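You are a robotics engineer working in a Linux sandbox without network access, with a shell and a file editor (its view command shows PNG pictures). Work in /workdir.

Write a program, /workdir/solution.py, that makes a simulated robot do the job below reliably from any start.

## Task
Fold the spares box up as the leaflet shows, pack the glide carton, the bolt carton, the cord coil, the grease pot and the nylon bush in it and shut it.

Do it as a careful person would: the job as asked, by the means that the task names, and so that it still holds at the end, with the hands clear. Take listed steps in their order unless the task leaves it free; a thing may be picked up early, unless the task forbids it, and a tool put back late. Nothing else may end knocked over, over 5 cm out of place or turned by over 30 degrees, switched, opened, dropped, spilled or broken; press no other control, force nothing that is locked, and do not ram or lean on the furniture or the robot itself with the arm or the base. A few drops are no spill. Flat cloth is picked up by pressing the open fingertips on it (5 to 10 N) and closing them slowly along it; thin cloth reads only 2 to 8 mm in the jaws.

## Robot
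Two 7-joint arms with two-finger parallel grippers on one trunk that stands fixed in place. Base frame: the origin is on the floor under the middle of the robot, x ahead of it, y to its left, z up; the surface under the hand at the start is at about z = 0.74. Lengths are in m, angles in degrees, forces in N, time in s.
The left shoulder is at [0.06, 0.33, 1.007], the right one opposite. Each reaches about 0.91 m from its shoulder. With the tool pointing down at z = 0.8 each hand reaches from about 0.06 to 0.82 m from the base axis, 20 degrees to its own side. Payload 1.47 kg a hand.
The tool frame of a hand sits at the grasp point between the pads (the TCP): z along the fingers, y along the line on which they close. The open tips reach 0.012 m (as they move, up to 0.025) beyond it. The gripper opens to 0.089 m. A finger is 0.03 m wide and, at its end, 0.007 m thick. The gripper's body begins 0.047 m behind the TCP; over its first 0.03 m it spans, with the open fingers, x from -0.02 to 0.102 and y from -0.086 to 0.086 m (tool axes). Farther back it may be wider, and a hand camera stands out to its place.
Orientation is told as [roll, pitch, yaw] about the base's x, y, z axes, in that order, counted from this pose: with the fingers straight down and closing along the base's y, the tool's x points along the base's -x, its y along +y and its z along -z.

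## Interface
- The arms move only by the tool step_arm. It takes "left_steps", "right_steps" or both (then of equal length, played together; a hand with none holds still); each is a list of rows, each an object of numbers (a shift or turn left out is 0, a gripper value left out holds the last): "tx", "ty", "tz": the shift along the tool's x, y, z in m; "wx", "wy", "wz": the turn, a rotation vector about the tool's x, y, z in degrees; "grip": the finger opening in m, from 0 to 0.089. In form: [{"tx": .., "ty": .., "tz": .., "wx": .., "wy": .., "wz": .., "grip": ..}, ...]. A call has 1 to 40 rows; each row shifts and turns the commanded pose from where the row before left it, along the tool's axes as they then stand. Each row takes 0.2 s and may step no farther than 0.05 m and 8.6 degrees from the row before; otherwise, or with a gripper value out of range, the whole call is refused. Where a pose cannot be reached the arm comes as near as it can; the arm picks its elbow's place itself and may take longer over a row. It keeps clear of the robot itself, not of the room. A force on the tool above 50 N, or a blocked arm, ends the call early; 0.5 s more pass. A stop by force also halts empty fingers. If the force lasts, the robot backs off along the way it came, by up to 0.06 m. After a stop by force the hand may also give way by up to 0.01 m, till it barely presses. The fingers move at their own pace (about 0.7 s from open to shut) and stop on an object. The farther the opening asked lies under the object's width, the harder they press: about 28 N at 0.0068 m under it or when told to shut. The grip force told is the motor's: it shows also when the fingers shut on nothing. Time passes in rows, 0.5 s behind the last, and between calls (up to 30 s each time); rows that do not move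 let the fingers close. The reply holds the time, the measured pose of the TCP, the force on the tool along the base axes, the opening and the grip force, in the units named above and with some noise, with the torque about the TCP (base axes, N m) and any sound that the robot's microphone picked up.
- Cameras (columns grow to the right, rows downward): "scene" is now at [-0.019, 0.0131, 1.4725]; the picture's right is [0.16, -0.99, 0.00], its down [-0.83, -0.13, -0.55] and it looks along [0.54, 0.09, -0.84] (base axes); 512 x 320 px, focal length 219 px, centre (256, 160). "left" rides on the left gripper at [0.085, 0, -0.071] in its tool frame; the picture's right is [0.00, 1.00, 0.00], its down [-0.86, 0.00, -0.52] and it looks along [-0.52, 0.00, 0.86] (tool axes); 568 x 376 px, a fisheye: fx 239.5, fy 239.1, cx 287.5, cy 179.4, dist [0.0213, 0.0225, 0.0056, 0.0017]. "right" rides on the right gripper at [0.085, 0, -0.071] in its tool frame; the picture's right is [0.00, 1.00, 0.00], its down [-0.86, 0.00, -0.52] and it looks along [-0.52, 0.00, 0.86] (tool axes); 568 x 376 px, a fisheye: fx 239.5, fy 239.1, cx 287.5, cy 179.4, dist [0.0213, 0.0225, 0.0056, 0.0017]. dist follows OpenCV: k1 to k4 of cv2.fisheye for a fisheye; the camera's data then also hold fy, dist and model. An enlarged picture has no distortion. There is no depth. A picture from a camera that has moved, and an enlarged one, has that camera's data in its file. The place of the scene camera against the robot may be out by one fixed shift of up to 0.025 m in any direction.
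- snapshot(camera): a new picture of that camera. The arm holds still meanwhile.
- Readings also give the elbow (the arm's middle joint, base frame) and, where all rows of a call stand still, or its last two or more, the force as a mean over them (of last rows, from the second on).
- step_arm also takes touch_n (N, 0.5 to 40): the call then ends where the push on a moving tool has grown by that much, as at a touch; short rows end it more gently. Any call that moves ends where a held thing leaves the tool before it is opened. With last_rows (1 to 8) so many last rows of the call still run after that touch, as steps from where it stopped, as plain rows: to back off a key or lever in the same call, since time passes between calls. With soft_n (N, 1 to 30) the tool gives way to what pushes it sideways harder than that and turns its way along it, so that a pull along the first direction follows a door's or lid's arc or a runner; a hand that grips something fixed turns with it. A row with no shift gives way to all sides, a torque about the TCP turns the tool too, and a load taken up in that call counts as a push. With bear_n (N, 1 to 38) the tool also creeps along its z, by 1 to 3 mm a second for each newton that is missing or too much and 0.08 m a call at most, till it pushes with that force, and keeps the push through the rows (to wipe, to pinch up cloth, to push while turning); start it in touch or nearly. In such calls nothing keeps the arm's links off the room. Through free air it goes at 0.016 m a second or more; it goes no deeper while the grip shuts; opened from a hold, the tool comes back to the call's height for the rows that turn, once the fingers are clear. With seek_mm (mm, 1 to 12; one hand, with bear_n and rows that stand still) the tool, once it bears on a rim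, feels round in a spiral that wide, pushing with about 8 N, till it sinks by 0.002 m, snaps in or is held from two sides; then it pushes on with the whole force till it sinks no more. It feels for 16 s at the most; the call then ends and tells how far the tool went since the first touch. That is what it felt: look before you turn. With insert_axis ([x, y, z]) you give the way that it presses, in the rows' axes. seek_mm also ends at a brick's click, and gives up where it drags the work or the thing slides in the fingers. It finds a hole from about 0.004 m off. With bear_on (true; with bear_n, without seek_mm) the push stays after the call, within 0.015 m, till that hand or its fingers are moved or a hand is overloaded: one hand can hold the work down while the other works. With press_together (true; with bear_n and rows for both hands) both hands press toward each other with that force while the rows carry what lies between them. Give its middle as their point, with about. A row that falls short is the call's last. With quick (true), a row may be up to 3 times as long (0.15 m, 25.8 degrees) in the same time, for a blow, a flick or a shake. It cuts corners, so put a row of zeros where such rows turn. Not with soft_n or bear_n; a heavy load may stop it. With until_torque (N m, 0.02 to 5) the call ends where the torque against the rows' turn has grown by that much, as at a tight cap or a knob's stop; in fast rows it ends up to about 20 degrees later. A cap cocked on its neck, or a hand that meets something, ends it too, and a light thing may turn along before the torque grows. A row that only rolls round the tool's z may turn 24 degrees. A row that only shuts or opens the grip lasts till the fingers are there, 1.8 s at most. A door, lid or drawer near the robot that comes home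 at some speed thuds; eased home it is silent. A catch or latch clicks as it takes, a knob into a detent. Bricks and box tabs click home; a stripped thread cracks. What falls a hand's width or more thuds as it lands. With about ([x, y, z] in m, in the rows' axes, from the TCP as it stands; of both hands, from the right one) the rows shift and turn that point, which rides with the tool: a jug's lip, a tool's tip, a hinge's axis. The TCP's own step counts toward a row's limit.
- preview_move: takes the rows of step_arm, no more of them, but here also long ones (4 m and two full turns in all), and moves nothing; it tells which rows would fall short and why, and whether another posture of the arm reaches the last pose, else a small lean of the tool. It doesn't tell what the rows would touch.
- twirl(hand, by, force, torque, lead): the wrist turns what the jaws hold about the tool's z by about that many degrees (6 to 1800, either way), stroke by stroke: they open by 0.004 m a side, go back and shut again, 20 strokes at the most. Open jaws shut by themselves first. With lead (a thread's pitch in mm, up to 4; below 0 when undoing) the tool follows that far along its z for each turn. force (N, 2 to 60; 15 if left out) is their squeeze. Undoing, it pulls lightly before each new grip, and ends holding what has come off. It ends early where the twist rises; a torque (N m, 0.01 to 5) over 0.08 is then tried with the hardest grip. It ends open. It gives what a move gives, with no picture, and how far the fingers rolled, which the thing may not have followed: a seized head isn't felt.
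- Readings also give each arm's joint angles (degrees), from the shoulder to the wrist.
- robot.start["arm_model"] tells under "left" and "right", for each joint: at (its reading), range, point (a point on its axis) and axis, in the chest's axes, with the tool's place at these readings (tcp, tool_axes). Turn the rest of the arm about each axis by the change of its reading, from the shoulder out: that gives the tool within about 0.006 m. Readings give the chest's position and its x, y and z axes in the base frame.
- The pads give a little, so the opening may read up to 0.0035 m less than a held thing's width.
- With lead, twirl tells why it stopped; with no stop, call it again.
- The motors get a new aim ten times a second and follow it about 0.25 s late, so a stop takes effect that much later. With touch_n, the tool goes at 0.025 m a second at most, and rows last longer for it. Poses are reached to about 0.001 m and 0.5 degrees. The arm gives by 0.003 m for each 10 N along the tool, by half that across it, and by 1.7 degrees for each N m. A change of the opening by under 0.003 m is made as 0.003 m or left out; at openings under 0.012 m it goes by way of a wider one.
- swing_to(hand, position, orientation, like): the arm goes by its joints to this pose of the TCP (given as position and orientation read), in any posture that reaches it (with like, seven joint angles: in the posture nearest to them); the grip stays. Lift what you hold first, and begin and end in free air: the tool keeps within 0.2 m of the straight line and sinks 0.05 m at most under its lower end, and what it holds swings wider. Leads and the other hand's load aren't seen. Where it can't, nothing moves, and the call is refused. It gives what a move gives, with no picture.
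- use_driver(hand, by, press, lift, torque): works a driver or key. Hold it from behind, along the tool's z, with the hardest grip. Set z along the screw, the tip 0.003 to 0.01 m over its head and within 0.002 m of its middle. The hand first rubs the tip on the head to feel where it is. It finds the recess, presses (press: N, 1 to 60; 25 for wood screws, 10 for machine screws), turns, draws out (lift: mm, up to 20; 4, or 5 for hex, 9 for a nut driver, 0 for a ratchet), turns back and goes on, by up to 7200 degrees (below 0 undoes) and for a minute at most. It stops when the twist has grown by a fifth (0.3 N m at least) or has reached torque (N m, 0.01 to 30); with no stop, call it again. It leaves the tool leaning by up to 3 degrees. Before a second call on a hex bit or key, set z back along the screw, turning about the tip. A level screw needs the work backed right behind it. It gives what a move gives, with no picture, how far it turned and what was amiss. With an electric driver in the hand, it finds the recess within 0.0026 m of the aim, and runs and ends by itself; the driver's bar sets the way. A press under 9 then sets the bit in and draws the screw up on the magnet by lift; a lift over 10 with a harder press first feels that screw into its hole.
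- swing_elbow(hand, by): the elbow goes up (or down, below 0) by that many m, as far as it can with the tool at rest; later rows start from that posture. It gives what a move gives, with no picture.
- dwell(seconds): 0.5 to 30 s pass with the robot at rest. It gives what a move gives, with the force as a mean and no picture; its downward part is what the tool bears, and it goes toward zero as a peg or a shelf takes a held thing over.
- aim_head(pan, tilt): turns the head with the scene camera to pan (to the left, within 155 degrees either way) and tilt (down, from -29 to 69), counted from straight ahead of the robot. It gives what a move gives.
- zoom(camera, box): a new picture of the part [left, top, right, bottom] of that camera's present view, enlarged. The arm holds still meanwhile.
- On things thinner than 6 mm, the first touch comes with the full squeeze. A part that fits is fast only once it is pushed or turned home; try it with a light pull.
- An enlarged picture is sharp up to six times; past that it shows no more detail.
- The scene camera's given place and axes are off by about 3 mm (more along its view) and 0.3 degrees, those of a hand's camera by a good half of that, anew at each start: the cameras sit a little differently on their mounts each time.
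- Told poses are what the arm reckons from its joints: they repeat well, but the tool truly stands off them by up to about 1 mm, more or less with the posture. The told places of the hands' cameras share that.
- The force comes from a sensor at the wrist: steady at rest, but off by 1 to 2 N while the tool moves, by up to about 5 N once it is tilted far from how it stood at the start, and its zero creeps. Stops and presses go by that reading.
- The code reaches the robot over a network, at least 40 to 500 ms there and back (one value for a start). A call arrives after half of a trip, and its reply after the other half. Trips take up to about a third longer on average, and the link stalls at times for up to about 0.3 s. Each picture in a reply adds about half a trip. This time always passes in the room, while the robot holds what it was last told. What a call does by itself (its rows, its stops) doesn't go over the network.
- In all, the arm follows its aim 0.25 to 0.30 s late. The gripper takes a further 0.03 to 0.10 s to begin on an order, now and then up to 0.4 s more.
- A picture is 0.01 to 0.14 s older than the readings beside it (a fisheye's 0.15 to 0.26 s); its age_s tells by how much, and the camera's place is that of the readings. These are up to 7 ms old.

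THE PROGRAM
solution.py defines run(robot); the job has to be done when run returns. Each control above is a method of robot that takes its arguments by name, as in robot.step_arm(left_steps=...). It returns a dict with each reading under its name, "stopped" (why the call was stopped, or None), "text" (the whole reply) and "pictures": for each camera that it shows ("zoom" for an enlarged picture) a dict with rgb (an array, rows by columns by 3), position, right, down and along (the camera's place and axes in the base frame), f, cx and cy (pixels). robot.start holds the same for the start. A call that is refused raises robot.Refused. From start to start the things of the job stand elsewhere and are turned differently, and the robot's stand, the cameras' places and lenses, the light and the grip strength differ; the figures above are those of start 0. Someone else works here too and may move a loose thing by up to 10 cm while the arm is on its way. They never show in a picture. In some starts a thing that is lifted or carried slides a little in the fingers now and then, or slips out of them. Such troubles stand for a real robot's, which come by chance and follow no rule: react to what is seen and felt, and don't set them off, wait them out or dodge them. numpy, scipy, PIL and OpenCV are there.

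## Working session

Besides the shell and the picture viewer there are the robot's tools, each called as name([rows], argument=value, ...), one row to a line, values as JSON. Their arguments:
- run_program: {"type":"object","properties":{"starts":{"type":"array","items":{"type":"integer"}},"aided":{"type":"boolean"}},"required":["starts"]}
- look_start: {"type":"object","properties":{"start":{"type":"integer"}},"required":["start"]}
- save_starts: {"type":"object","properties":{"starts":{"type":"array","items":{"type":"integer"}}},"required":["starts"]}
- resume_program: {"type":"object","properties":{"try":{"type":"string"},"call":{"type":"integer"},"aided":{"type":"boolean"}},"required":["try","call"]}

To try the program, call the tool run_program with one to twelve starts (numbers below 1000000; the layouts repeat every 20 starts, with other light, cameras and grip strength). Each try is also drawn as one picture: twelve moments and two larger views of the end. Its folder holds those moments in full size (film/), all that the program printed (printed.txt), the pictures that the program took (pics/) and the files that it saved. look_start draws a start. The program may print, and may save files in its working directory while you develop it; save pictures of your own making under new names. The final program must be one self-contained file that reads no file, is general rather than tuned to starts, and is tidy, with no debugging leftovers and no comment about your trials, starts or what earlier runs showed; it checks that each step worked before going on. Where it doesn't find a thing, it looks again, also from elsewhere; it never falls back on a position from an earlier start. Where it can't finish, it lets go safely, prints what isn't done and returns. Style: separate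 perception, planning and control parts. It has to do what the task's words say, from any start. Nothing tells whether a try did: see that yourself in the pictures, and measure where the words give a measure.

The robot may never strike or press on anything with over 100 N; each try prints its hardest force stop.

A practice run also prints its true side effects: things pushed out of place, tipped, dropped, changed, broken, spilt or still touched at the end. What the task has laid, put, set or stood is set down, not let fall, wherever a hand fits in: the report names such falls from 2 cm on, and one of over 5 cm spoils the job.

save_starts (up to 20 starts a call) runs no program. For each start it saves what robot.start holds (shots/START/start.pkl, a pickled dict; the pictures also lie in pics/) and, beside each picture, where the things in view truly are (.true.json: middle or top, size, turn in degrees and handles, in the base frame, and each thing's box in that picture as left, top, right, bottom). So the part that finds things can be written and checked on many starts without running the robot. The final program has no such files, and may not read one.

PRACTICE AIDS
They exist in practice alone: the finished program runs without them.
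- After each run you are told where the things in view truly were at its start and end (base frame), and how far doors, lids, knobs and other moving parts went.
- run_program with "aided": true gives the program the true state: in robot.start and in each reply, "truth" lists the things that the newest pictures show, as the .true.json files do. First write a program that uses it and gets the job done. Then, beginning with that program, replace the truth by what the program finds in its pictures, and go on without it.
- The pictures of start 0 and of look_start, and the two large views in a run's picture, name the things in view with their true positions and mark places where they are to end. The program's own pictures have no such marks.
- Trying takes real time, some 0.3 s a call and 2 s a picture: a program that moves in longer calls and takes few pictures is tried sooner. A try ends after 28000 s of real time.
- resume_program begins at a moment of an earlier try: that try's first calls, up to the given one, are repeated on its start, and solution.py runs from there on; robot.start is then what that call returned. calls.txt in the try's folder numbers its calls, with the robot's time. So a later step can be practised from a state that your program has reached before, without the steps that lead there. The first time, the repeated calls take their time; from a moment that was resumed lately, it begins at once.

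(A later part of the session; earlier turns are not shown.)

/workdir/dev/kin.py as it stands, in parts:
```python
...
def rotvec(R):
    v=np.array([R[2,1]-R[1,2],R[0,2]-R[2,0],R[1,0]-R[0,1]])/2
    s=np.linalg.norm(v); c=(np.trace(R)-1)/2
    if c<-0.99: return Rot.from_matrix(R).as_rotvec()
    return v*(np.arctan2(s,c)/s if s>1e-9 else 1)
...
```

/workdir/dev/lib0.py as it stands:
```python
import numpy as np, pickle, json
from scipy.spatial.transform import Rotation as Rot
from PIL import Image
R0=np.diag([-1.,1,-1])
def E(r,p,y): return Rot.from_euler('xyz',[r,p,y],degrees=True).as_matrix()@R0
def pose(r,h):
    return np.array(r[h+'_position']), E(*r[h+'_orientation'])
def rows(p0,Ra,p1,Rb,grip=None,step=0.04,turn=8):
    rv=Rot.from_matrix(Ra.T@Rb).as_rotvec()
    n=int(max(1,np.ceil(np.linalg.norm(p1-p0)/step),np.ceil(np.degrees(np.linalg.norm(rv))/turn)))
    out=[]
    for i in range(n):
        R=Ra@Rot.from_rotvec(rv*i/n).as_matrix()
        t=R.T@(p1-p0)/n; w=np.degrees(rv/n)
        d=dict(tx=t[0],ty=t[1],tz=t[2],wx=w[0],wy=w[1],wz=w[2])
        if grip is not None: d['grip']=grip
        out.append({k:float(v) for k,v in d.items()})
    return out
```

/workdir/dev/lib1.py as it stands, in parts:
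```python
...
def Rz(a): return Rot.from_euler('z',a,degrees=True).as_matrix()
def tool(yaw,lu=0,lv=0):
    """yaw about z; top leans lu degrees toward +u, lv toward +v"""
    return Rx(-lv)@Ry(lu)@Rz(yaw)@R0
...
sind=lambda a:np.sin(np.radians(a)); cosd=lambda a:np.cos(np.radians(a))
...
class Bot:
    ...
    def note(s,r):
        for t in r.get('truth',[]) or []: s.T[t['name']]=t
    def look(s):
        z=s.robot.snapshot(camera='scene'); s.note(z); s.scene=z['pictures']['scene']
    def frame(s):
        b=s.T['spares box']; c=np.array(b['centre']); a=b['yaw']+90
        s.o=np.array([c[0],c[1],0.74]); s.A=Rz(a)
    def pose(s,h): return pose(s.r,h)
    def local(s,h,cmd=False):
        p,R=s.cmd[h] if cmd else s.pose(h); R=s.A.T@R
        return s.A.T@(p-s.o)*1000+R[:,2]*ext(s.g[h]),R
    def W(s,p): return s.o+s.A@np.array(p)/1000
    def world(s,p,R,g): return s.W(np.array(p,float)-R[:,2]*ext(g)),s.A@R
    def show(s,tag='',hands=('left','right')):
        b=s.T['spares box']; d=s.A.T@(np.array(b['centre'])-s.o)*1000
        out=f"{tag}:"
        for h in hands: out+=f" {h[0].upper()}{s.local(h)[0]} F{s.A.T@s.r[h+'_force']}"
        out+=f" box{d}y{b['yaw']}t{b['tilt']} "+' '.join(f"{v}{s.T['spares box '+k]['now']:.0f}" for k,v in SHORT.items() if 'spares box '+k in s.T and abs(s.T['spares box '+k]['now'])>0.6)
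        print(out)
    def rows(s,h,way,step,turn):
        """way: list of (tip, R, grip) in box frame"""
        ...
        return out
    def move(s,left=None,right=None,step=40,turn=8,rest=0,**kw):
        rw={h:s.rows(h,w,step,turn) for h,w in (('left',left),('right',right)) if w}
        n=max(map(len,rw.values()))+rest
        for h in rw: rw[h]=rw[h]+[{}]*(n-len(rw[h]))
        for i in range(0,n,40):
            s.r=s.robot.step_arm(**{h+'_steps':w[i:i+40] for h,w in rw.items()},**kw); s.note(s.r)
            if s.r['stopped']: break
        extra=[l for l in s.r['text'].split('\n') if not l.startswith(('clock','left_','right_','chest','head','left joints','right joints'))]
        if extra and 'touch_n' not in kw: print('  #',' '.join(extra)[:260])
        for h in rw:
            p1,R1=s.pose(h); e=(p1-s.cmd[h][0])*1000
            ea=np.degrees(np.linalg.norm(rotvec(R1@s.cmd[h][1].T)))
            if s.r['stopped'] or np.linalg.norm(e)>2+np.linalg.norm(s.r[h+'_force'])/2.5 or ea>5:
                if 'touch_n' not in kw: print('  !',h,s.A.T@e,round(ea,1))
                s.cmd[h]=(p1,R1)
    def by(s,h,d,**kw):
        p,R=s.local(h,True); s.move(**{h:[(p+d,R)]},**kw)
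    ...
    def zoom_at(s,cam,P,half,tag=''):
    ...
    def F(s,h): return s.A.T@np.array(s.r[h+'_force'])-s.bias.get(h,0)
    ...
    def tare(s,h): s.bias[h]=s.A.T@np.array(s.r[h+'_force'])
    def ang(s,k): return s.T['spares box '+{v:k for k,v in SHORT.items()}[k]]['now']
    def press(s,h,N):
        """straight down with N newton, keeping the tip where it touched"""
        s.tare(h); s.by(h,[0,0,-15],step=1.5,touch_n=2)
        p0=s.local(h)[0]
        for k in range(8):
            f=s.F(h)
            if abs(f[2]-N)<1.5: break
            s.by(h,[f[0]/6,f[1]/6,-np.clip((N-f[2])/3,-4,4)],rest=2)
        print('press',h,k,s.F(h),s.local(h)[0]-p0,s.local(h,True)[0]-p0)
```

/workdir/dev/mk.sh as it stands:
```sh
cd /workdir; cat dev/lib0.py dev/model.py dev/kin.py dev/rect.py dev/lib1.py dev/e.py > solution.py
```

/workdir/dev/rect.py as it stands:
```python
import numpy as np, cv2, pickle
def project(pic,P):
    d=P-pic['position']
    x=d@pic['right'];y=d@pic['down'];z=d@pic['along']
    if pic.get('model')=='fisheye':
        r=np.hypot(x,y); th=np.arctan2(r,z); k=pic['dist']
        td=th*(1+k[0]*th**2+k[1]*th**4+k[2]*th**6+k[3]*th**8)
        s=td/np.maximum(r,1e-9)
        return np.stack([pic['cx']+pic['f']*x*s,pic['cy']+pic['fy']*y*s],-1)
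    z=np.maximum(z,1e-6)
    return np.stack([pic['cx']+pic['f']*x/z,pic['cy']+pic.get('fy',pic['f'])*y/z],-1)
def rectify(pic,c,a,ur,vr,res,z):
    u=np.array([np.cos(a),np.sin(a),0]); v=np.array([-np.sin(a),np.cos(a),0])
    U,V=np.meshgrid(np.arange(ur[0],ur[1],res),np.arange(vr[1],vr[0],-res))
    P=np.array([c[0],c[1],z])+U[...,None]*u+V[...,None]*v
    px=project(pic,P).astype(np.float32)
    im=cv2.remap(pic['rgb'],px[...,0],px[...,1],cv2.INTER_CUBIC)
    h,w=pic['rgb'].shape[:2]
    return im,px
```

resume_program(try="012_start3", call=43, aided=true)

```text
start 3: the program ran to its end; ended at 204 s after 37 calls; force stops 0; side effects: spares box is still touched; spares box left side is still touched; picture: runs/013_start3/film.png
truly, at the start (base frame, m): spares box middle [0.476, 0.17, 0.741], turned -92.0 degrees; glide carton middle [0.482, -0.054, 0.759], turned -95.0 degrees; spares box inside top [0.478, 0.17, 0.743], turned -92.0 degrees; bolt carton middle [0.474, -0.147, 0.759], turned -95.0 degrees; cord coil middle [0.562, -0.106, 0.758], turned -95.0 degrees; grease pot middle [0.397, -0.047, 0.759], turned -95.0 degrees; nylon bush middle [0.389, -0.136, 0.759], turned -95.0 degrees; spares box front wall middle [0.378, 0.174, 0.741], turned to -0.0 degrees (shut 90.0, open 0.0); spares box wall top middle [0.351, 0.175, 0.741], turned to -0.0 degrees (shut 90.0, open 0.0); spares box inner wall middle [0.324, 0.175, 0.741], turned to 0.0 degrees (shut 90.0, open 0.0); spares box right side middle [0.472, 0.06, 0.741], turned to 0.0 degrees (shut 90.0, open 0.0); spares box right front ear middle [0.373, 0.063, 0.741], turned to -0.0 degrees (shut 90.0, open 0.0); spares box left side middle [0.48, 0.281, 0.741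], turned to 0.0 degrees (shut 90.0, open 0.0); spares board middle [0.478, -0.099, 0.744], turned -95.0 degrees; spares box left front ear middle [0.38, 0.284, 0.741], turned to -0.0 degrees (shut 90.0, open 0.0); orange t-shirt middle [0.757, -0.479, 0.784], its own corners (two of the hem, then the upper outer ends) [[0.764, -0.573, 0.743], [0.738, -0.468, 0.742], [0.883, -0.559, 0.752], [0.697, -0.547, 0.741]], the middle of its top edge [0.788, -0.369, 0.744], 12% lying open
truly, at the end (base frame, m): spares box middle [0.479, 0.167, 0.741], turned -95.0 degrees; glide carton middle [0.482, -0.054, 0.759], turned -95.0 degrees; spares box inside top [0.48, 0.167, 0.743], turned -95.0 degrees; bolt carton middle [0.474, -0.147, 0.759], turned -95.0 degrees; cord coil middle [0.562, -0.106, 0.758], turned -95.0 degrees; grease pot middle [0.397, -0.047, 0.759], turned -95.0 degrees; nylon bush middle [0.389, -0.136, 0.759], turned -95.0 degrees; spares box left side middle [0.486, 0.253, 0.766], turned to 92.0 degrees (shut 90.0, open 0.0); spares box front wall middle [0.381, 0.175, 0.742], turned to 0.1 degrees (shut 90.0, open 0.0); spares box right side middle [0.47, 0.057, 0.742], turned to 0.1 degrees (shut 90.0, open 0.0); spares box left back ear middle [0.583, 0.245, 0.765], turned to -1.2 degrees (shut 90.0, open 0.0); spares box right front ear middle [0.37, 0.065, 0.742], turned to 0.0 degrees (shut 90.0, open 0.0); spares box wall top middle [0.354, 0.178, 0.742], turned to -0.0 degrees (shut 90.0, open 0.0); spares box back wall middle [0.577, 0.159, 0.742], turned to 0.0 degrees (shut 90.0, open 0.0); spares box inner wall middle [0.327, 0.18, 0.742], turned to -0.0 degrees (shut 90.0, open 0.0); spares box left front ear middle [0.386, 0.261, 0.766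], turned to -1.2 degrees (shut 90.0, open 0.0)
truly, parts that move: spares box front wall turns from 90 (shut) to 0 (open) degrees: -0 at the start, -0 to 0.1 on the way, 0.1 at the end; spares box wall top turns from 90 (shut) to 0 (open) degrees: -0 at the start, -0 to -0 on the way, -0 at the end; spares box inner wall turns from 90 (shut) to 0 (open) degrees: 0 at the start, 0 to 0 on the way, -0 at the end; spares box right side turns from 90 (shut) to 0 (open) degrees: 0 at the start, 0 to 0.1 on the way, 0.1 at the end; spares box right front ear turns from 90 (shut) to 0 (open) degrees: -0 at the start, -0 to -0 on the way, 0 at the end; spares box left side turns from 90 (shut) to 0 (open) degrees: 0 at the start, 0 to 135.5 on the way, 92 at the end; spares box left front ear turns from 90 (shut) to 0 (open) degrees: -0 at the start, -2 to -0 on the way, -1.2 at the end; spares box left back ear turns from 90 (shut) to 0 (open) degrees: 0 at the start, -2 to 0 on the way, -1.2 at the end
down: L[29.  94.5  5.4] F[ 0.2 -0.1 -0.1] box[0. 0. 1.]y-94.0t0 LS4
0: L[29.1 89.7  6. ] F[-0.1  6.   0.3] box[0. 0. 1.]y-94.0t0 LS4
5: L[29.4 89.5  9. ] F[ 0.3  5.7 -0.3] box[0. 0. 1.]y-94.0t0 LS8
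  ! left [-0.2  4.4 -1.4] 0.3
10: L[29.7 88.9 12.1] F[ 0.7  5.6 -1.4] box[0. 0. 1.]y-94.0t0 LS12
15: L[30.7 86.5 18.1] F[ 2.9  9.6 -0.7] box[ 0.1 -1.   1. ]y-94.0t0 LS19
20: L[30.5 84.7 22.2] F[ 2.7  9.8 -0.6] box[ 0.1 -1.   1. ]y-94.0t0 LS24
30: L[31.1 80.8 29.7] F[2.  9.3 1.1] box[ 0.1 -1.   1. ]y-94.0t0 LS34
40: L[31.1 75.3 36.2] F[0.5 9.1 3.4] box[ 0.1 -1.   1. ]y-94.0t0 LS45
  ! left [-0.4 -3.9  0.4] 0.4
released: L[29.5 93.6 34.6] F[ 0.1 -0.3 -0.1] box[ 0.1 -1.   1. ]y-94.0t0 LS19
60: L[29.6 65.6 34.2] F[ 0.3  3.5 -0.9] box[ 0.1 -1.   1. ]y-94.0t0 LS60
   rel 22.0
75: L[29.5 54.6 39.2] F[ 0.2  2.6 -1.7] box[ 0.1 -1.   1. ]y-94.0t0 LS75
   rel 40.0
90: L[29.7 43.9 40.7] F[-0.6  2.6 -1. ] box[ 0.1 -1.   1. ]y-94.0t0 LS88
   rel 50.2
100: L[29.3 37.2 40.9] F[-0.9  2.9 -1.3] box[ 1.1 -0.9  1. ]y-94.0t0 LS97
   rel 57.8
110: L[29.8 29.9 39.4] F[-0.6  3.   0.7] box[ 1.1 -0.9  1. ]y-94.0t0 LS107
   rel 66.9
120: L[29.4 23.7 36.7] F[-0.9  2.4  1.4] box[ 1.1 -0.9  1. ]y-95.0t0 LS117
   rel 74.3
130: L[29.3 17.4 33.3] F[-0.9  2.9  0.6] box[ 1.1 -0.9  1. ]y-95.0t0 LS127
   rel 83.0
140: L[29.5 12.7 29.5] F[-1.5  3.4  3.1] box[ 1.1 -0.9  1. ]y-95.0t0 LS136 LFE-2 LBE-2
   rel 91.7
   rel 91.9
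dwell: L[30.1 41.5 41.4] F[ 0.6  1.4 -0.2] R[-40.1 -34.5   6.8] F[-0.2 -2.6 21. ] box[ 1.1 -0.9  1. ]y-95.0t0 LS92 LFE-1 LBE-1
```

```bash
cd /workdir; cat > dev/e.py <<'EOF'
def run(robot):
    b=Bot(robot); b.look(); b.frame()
    RL=tool(180,0,0); off=RL[:,1]*44.4
    def rel():
        p=b.local('left')[0]
        b.move(left=[([30,p[1]+15,40],RL),([30,70,42],RL),([30,110,42],RL)],step=6,rest=2); a=b.ang('LS')
        b.r=robot.dwell(seconds=10); b.note(b.r); print('   rel',a,b.ang('LS'),b.F('left'))
    rel()
    c=lambda t,r=40:np.array([30,86.5+r*cosd(t)+1.5*sind(t),1.4+r*sind(t)-1.5*cosd(t)])+off
    for th,hold in ((136,0),(136,10),(150,0),(160,0),(160,10)):
        b.move(left=[(c(t),RL) for t in np.arange(70,th,5)]+[(c(th),RL)],step=5,rest=2); b.show(th,['left'])
        if hold: b.r=robot.dwell(seconds=hold); b.note(b.r); b.show('held',['left'])
        for t in (th-15,th-30,th-45):
            b.move(left=[(c(t+10),RL),(c(t+5),RL),(c(t),RL)],rest=2); print('     ',b.ang('LS'),b.F('left'))
        rel()
EOF
sh dev/mk.sh; cat runs/013_start3/calls.txt | tail -1
```

```text
80 203.6 s dwell
```

resume_program(try="013_start3", call=80, aided=true)

```text
start 3: the program ran to its end; ended at 376 s after 35 calls; force stops 0; side effects: spares box is still touched; picture: runs/014_start3/film.png
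truly, at the start (base frame, m): spares box middle [0.476, 0.17, 0.741], turned -92.0 degrees; glide carton middle [0.482, -0.054, 0.759], turned -95.0 degrees; spares box inside top [0.478, 0.17, 0.743], turned -92.0 degrees; bolt carton middle [0.474, -0.147, 0.759], turned -95.0 degrees; cord coil middle [0.562, -0.106, 0.758], turned -95.0 degrees; grease pot middle [0.397, -0.047, 0.759], turned -95.0 degrees; nylon bush middle [0.389, -0.136, 0.759], turned -95.0 degrees; spares box front wall middle [0.378, 0.174, 0.741], turned to -0.0 degrees (shut 90.0, open 0.0); spares box wall top middle [0.351, 0.175, 0.741], turned to -0.0 degrees (shut 90.0, open 0.0); spares box inner wall middle [0.324, 0.175, 0.741], turned to 0.0 degrees (shut 90.0, open 0.0); spares box right side middle [0.472, 0.06, 0.741], turned to 0.0 degrees (shut 90.0, open 0.0); spares box right front ear middle [0.373, 0.063, 0.741], turned to -0.0 degrees (shut 90.0, open 0.0); spares box left side middle [0.48, 0.281, 0.741], turned to 0.0 degrees (shut 90.0, open 0.0); spares board middle [0.478, -0.099, 0.744], turned -95.0 degrees; spares box left front ear middle [0.38, 0.284, 0.741], turned to -0.0 degrees (shut 90.0, open 0.0); orange t-shirt middle [0.757, -0.479, 0.784], its own corners (two of the hem, then the upper outer ends) [[0.764, -0.573, 0.743], [0.738, -0.468, 0.742], [0.883, -0.559, 0.752], [0.697, -0.547, 0.741]], the middle of its top edge [0.788, -0.369, 0.744], 12% lying open
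truly, at the end (base frame, m): spares box middle [0.479, 0.168, 0.741], turned -95.0 degrees; glide carton middle [0.482, -0.054, 0.759], turned -95.0 degrees; spares box inside top [0.481, 0.167, 0.743], turned -95.0 degrees; bolt carton middle [0.474, -0.147, 0.759], turned -95.0 degrees; cord coil middle [0.562, -0.106, 0.758], turned -95.0 degrees; grease pot middle [0.397, -0.047, 0.759], turned -95.0 degrees; nylon bush middle [0.389, -0.136, 0.759], turned -95.0 degrees; spares box left side middle [0.486, 0.253, 0.766], turned to 91.9 degrees (shut 90.0, open 0.0); spares box left back ear middle [0.581, 0.259, 0.766], turned to -30.8 degrees (shut 90.0, open 0.0); spares box front wall middle [0.381, 0.176, 0.742], turned to 0.1 degrees (shut 90.0, open 0.0); spares box right side middle [0.47, 0.057, 0.742], turned to 0.1 degrees (shut 90.0, open 0.0); spares box right front ear middle [0.37, 0.066, 0.742], turned to 0.0 degrees (shut 90.0, open 0.0); spares box wall top middle [0.354, 0.178, 0.742], turned to -0.0 degrees (shut 90.0, open 0.0); spares box inner wall middle [0.327, 0.181, 0.742], turned to -0.0 degrees (shut 90.0, open 0.0); spares box left front ear middle [0.392, 0.276, 0.766], turned to -30.8 degrees (shut 90.0, open 0.0); spares box back wall middle [0.577, 0.159, 0.742], turned to 0.0 degrees (shut 90.0, open 0.0)
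truly, parts that move: spares box front wall turns from 90 (shut) to 0 (open) degrees: -0 at the start, -0 to 0.1 on the way, 0.1 at the end; spares box wall top turns from 90 (shut) to 0 (open) degrees: -0 at the start, -0 to -0 on the way, -0 at the end; spares box inner wall turns from 90 (shut) to 0 (open) degrees: 0 at the start, 0 to 0 on the way, -0 at the end; spares box right side turns from 90 (shut) to 0 (open) degrees: 0 at the start, 0 to 0.1 on the way, 0.1 at the end; spares box right front ear turns from 90 (shut) to 0 (open) degrees: -0 at the start, -0 to -0 on the way, 0 at the end; spares box left side turns from 90 (shut) to 0 (open) degrees: 0 at the start, 0 to 154.1 on the way, 91.9 at the end; spares box left front ear turns from 90 (shut) to 0 (open) degrees: -0 at the start, -56.8 to -0 on the way, -30.8 at the end; spares box left back ear turns from 90 (shut) to 0 (open) degrees: 0 at the start, -56.8 to 0 on the way, -30.8 at the end
   rel 75.4 75.4 [-0.1  0.2  0. ]
136: L[29.9 14.6 30.9] F[-0.1  1.3  1.8] box[0. 0. 1.]y-95.0t0 LS134 LFE-1 LBE-1
      120.0 [1.  1.4 0.3]
      105.4 [ 0.9  1.8 -0.4]
      91.7 [ 0.5  0.7 -0.3]
   rel 76.8 76.8 [ 0.5  0.  -0.3]
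136: L[29.8 14.1 31.3] F[-0.6  1.6  1.5] box[-0.1  1.   1. ]y-95.0t0 LS134 LFE-1 LBE-1
held: L[29.8 14.1 31.4] F[-0.6  1.5  1.5] box[-0.1  1.   1. ]y-95.0t0 LS134 LFE-1 LBE-1
      120.0 [0.5 1.8 0. ]
      106.1 [ 0.7  1.3 -0.1]
      92.1 [-0.4  0.9 -0.2]
   rel 79.0 79.0 [ 0.2  0.2 -0.3]
150: L[30.1  9.6 27.2] F[-1.7  3.5  7.8] box[-0.1  1.   1. ]y-95.0t0 LS142 LFE-14 LBE-14
      132.8 [0.3 0.7 1.9]
      118.8 [1.1 1.5 0.4]
      105.0 [0.1 1.2 0.2]
  ! left [-0.6 -1.2  2. ] 0.3
   rel 81.4 81.4 [0.1 0.1 0. ]
160: L[30.5  9.1 21.7] F[-4.7  5.9 14.3] box[-0.1  1.   1. ]y-95.0t0 LS148 LFE-29 LBE-29
      143.0 [0.  1.8 3.2]
      128.4 [0.6 0.9 1.4]
      113.5 [1.2 1.7 0.2]
   rel 84.6 84.6 [0.2 0.1 0.1]
160: L[30.   7.6 21.3] F[-3.4  4.4 12.5] box[-0.1  1.   1. ]y-95.0t0 LS149 LFE-37 LBE-37
held: L[29.9  5.7 19.2] F[-1.3  1.9  7.6] box[-0.1  1.   1. ]y-95.0t0 LS154 LFE-57 LBE-57
      143.3 [0.8 1.  1.2]
      129.0 [-0.2  0.5  1.5]
      114.4 [0.4 1.5 0.3]
   rel 91.9 91.9 [-0.   0.1  0.2]
```

```bash
cd /workdir
python3 - <<'EOF'
import re
s=open('/workdir/dev/lib1.py').read()
i=s.index("    def frame(s):"); j=s.index("    def pose(s,h)")
s=s[:i]+'''    def frame(s):
        b=s.T['spares box']; c=np.array(b['centre'])
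        L=[(0,86.5,'left side'),(0,-86.5,'right side'),(-74,0,'front wall'),(74,0,'back wall')]
        if 'spares box back wall' in s.T and abs(s.ang('BW'))<3: L+=[(122,0,'lid'),(260,0,'lid flap')]
        L=[(complex(u,v)/1000,complex(*s.T['spares box '+n]['pivot'][:2])) for u,v,n in L if 'spares box '+n in s.T]+[(0,complex(*c[:2]))]
        a,w=np.array(L).T; k=((w-w.mean())*np.conj(a-a.mean())).sum(); k/=abs(k); o=w.mean()-k*a.mean()
        s.o=np.array([o.real,o.imag,0.74]); s.A=Rz(np.degrees(np.angle(k)))
'''+s[j:]
i=s.index("    def move(s"); j=s.index("    def by(s")
s=s[:i]+'''    def sync(s,*hs):
        for h in hs: s.cmd[h]=s.pose(h)
    def move(s,left=None,right=None,step=40,turn=8,rest=0,**kw):
        rw={h:s.rows(h,w,step,turn) for h,w in (('left',left),('right',right)) if w}
        n=max(map(len,rw.values()))+rest
        for h in rw: rw[h]=rw[h]+[{}]*(n-len(rw[h]))
        for i in range(0,n,40):
            s.r=s.robot.step_arm(**{h+'_steps':w[i:i+40] for h,w in rw.items()},**kw); s.note(s.r)
            extra=[l for l in s.r['text'].split('\\n') if not l.startswith(('clock','left_','right_','chest','head','left joints','right joints'))]
            if extra and 'touch_n' not in kw: print('  #',' '.join(extra)[:230])
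            if s.r['stopped']: break
        for h in rw:
            p1,R1=s.pose(h); e=(p1-s.cmd[h][0])*1000
            ea=np.degrees(np.linalg.norm(rotvec(R1@s.cmd[h][1].T)))
            if s.r['stopped'] or np.linalg.norm(e)>3+np.linalg.norm(s.r[h+'_force'])/1.0 or ea>6:
                if 'touch_n' not in kw: print('  !',h,s.A.T@e,round(ea,1))
                s.cmd[h]=(p1,R1)
    def go(s,h,way,**kw): s.move(**{h:way},**kw)
    def wait(s,t): s.r=s.robot.dwell(seconds=t); s.note(s.r)
'''+s[j:]
s=s.replace("        print('press',h,k,s.F(h),s.local(h)[0]-p0,s.local(h,True)[0]-p0)","        s.slid=s.local(h)[0]-p0")
s+='''
U,V,Z=np.eye(3)
def pad(point,R,g,side):
    """pose whose finger on that side has the lower edge of its pad at point"""
    y=R[:,1]*np.sign(R[:,1]@side)
    return (np.array(point,float)-y*g/2,R,g)
HAND={1:'left',-1:'right'}
'''
open('/workdir/dev/lib1.py','w').write(s)
EOF
cat > dev/prim.py <<'EOF'
def ready(b):
    b.move(left=[((0,170,200),tool(y),40) for y in (0,90,180)],right=[((0,-170,200),tool(-y),40) for y in (0,90,180)])
    b.sync('left','right')
def hold_above(b,s,u,v,lu=0,lv=22,yaw=180):
    R=tool(s*yaw,lu,s*lv); h=HAND[s]
    b.go(h,[((u,v,90),R,0)]); b.sync(h); b.go(h,[((u,v,14),R,0)],rest=2)
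def unhold(b,s):
    h=HAND[s]; b.by(h,[0,0,12],step=4); b.sync(h); b.by(h,[0,0,80])
def side(b,s):
    W,H=HAND[s],HAND[-s]; g=40; out=s*V
    R=tool(180*s,0,6*s)
    b.go(W,[pad((0,s*141,90),R,g,out)]); b.sync(W)
    hold_above(b,-s,0,-s*40)
    b.go(W,[pad((0,s*140,7),R,g,out)],rest=2); b.tare(W)
    b.by(W,[0,0,-12],step=1.5,touch_n=2)
    b.press(H,26)
    b.by(W,[0,-s*12,-0.3],step=2,rest=2)
    for k in range(4):
        f=b.F(W)
        if abs(f[1]*s-11)<1.2: break
        b.by(W,[0,s*(f[1]*s-11)/1.8,0],rest=2)
    b.show('in')
    p0=b.local(W,True)[0]
    b.go(W,[(p0+[0,-s*47.5*(1-cosd(t)),47.5*sind(t)],R) for t in np.arange(2,41,2)],rest=2); b.show('lift',[W])
    b.by(W,[0,s*28,0],step=5); b.sync(W)
    R=tool(180*s)
    c=lambda t,r=38:pad((0,s*(86.5+r*cosd(t)+1.4*sind(t)),1.4+r*sind(t)-1.4*cosd(t)),R,g,out)
    b.go(W,[pad((0,s*142,3),R,g,out)],step=10); b.show('rel',[W])
    b.go(W,[pad((0,s*131,3),R,g,out)]+[c(t) for t in np.arange(15,137,5)],step=4,rest=2); b.show('over',[W])
    b.wait(15)
    b.go(W,[c(t) for t in np.arange(125,60,-10)]+[pad((0,s*120,40),R,g,out),pad((0,s*120,100),R,g,out)]); b.show('done')
def ear(b,s,e,phi):
    """s: left/right, e: back(+1)/front(-1)"""
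    W=HAND[s]; R=tool(180*s); z=22; r=33
    def at(a,m,g,z=z): return pad((e*(71+a+15.5),s*(86.5-m),z),R,g,-s*V)
    g=60
    b.go(W,[at(r-3,-32,g,90)]); b.sync(W); b.go(W,[at(r-3,-32,g),at(r-3,-12,g)],step=15)
    b.go(W,[at(r*cosd(t),r*sind(t)-8*cosd(min(t,90)),g) for t in np.arange(0,121,10)],step=6); b.show('120',[W])
    way=[]
    for t in np.linspace(125,phi,5):
        m=r*sind(t)+1.5
        way.append(at(r*cosd(t),m,m+1.4+(phi-t)*0.4))
    b.go(W,way,step=3,rest=3); b.show('pinch',[W]); print(b.r[W+'_grip_width'],b.r[W+'_gripper_force'])
    b.go(W,[at(r*cosd(125),r*sind(125)+3,50),at(r*cosd(125),r*sind(125)+3,50,90)],step=10); b.show('ear',[W])
EOF
cat > dev/mk.sh <<'EOF'
cd /workdir; cat dev/lib0.py dev/model.py dev/kin.py dev/rect.py dev/lib1.py dev/prim.py dev/e.py > solution.py
EOF
cat > dev/e.py <<'EOF'
def run(robot):
    b=Bot(robot); b.frame(); ready(b); b.look(); b.frame()
    side(b,1); unhold(b,-1); b.frame()
    side(b,-1); b.frame()
    b.zoom_at('scene',(0,0,20),45)
EOF
sh dev/mk.sh
```

```text
(no output)
```

run_program(starts=[12], aided=true)

```text
start 12: the program ran to its end; ended at 130 s after 47 calls; force stops 0; side effects: spares box is still touched; spares box left side is still touched; picture: runs/015_start12/film.png
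truly, at the start (base frame, m): spares box middle [0.454, 0.195, 0.741], turned -91.0 degrees; glide carton middle [0.504, -0.051, 0.759], turned -92.0 degrees; spares box inside top [0.455, 0.195, 0.743], turned -91.0 degrees; bolt carton middle [0.501, -0.144, 0.759], turned -92.0 degrees; cord coil middle [0.588, -0.099, 0.758], turned -92.0 degrees; grease pot middle [0.419, -0.048, 0.759], turned -92.0 degrees; nylon bush middle [0.416, -0.138, 0.759], turned -92.0 degrees; spares board middle [0.503, -0.096, 0.744], turned -92.0 degrees; spares box front wall middle [0.355, 0.197, 0.741], turned to -0.0 degrees (shut 90.0, open 0.0); spares box wall top middle [0.328, 0.197, 0.741], turned to -0.0 degrees (shut 90.0, open 0.0); spares box right side middle [0.452, 0.085, 0.741], turned to 0.0 degrees (shut 90.0, open 0.0); spares box left side middle [0.455, 0.306, 0.741], turned to 0.0 degrees (shut 90.0, open 0.0); spares box inner wall middle [0.301, 0.197, 0.741], turned to -0.0 degrees (shut 90.0, open 0.0); spares box right front ear middle [0.352, 0.086, 0.741], turned to -0.0 degrees (shut 90.0, open 0.0); spares box back wall middle [0.552, 0.194, 0.741], turned to -0.0 degrees (shut 90.0, open 0.0); spares box left front ear middle [0.355, 0.307, 0.741], turned to -0.0 degrees (shut 90.0, open 0.0)
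truly, at the end (base frame, m): spares box middle [0.454, 0.191, 0.741], turned -91.0 degrees; glide carton middle [0.504, -0.051, 0.759], turned -92.0 degrees; spares box inside top [0.456, 0.191, 0.743], turned -91.0 degrees; bolt carton middle [0.501, -0.144, 0.759], turned -92.0 degrees; cord coil middle [0.588, -0.099, 0.758], turned -92.0 degrees; grease pot middle [0.419, -0.048, 0.759], turned -92.0 degrees; nylon bush middle [0.416, -0.138, 0.759], turned -92.0 degrees; spares box left side middle [0.455, 0.289, 0.763], turned to 63.2 degrees (shut 90.0, open 0.0); spares box right side middle [0.453, 0.101, 0.765], turned to 79.8 degrees (shut 90.0, open 0.0); spares box left back ear middle [0.553, 0.288, 0.763], turned to -0.1 degrees (shut 90.0, open 0.0); spares box left front ear middle [0.356, 0.29, 0.763], turned to -0.0 degrees (shut 90.0, open 0.0); spares box back wall middle [0.553, 0.19, 0.741], turned to 0.1 degrees (shut 90.0, open 0.0); spares box front wall middle [0.356, 0.192, 0.742], turned to 0.1 degrees (shut 90.0, open 0.0); spares box right back ear middle [0.551, 0.099, 0.765], turned to -0.4 degrees (shut 90.0, open 0.0); spares box right front ear middle [0.353, 0.102, 0.765], turned to -0.4 degrees (shut 90.0, open 0.0); spares box wall top middle [0.329, 0.193, 0.742], turned to -0.0 degrees (shut 90.0, open 0.0)
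truly, parts that move: spares box front wall turns from 90 (shut) to 0 (open) degrees: -0 at the start, -0 to 0.1 on the way, 0.1 at the end; spares box wall top turns from 90 (shut) to 0 (open) degrees: -0 at the start, -0 to -0 on the way, -0 at the end; spares box right side turns from 90 (shut) to 0 (open) degrees: 0 at the start, -0.1 to 134.4 on the way, 79.8 at the end; spares box left side turns from 90 (shut) to 0 (open) degrees: 0 at the start, 0 to 133.9 on the way, 63.2 at the end; spares box inner wall turns from 90 (shut) to 0 (open) degrees: -0 at the start, -0 to -0 on the way, -0 at the end; spares box right front ear turns from 90 (shut) to 0 (open) degrees: -0 at the start, -0.4 to -0 on the way, -0.4 at the end; spares box back wall turns from 90 (shut) to 0 (open) degrees: -0 at the start, -0 to 0.2 on the way, 0.1 at the end; spares box left front ear turns from 90 (shut) to 0 (open) degrees: -0 at the start, -0 to -0 on the way, -0 at the end
in: L[  0.8 113.6   3.6] F[-0.4 10.2 -0.2] R[  1.3 -38.3   3.3] F[-1.4 -3.1 25.5] box[1.  1.8 1. ]y-91.0t0 
lift: L[  0.5 101.4  34.7] F[-1.2  8.4  2. ] box[1.  1.8 1. ]y-91.0t0 LS41
rel: L[  0.  121.9   5.3] F[-1.6 -0.   4. ] box[1.  1.8 1. ]y-91.0t0 LS8
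over: L[ 0.4 41.8 30.6] F[1.  2.4 2.2] box[1.  0.8 1. ]y-91.0t0 LS133
done: L[ -0.1 100.6 100.3] F[-0.1 -0.3 -0.2] R[  1.5 -38.5   3.3] F[-1.1 -2.8 25.3] box[1.  0.8 1. ]y-91.0t0 LS80
  ! right [-2.4 -2.3 -6.4] 0.9
in: L[ 2.7 51.   4.8] F[-2.2  6.8 24.7] R[  -1.  -114.3    2.5] F[ -2.9 -10.1   4.4] box[ 1.2 -1.4  1. ]y-91.0t0 LS64
lift: R[  -0.1 -103.5   31.9] F[ -2.1 -10.    2.7] box[ 1.2 -1.4  1. ]y-91.0t0 LS64 RS38
rel: R[  -1.  -120.3    4.7] F[-2.9 -0.2  4. ] box[ 1.2 -1.4  1. ]y-91.0t0 LS64 RS10
over: R[  2.2 -41.3  29.2] F[ 0.5 -2.8  1.8] box[ 2.2 -1.4  1. ]y-90.0t0 LS64 RS134
done: L[ 2.8 50.7  4.7] F[ 0.2  6.6 23.5] R[   0.5 -100.1   98.9] F[ 0.2 -0.3  0.1] box[ 1.2 -2.4  1. ]y-91.0t0 LS63 RS80
```

```bash
cd /workdir; ls dev runs | head -80; wc -l dev/*.py
```

```text
dev:
blank.npy
e.py
kin.py
lib0.py
lib1.py
mk.sh
model.py
prim.py
rect.py

runs:
002_start0
003_start3
004_start3
005_start3
006_start3
007_start3
008_start3
009_start3
010_start3
011_start3
012_start3
013_start3
014_start3
015_start12
    5 dev/e.py
   38 dev/kin.py
   18 dev/lib0.py
  123 dev/lib1.py
    1 dev/model.py
   44 dev/prim.py
   19 dev/rect.py
  248 total
```

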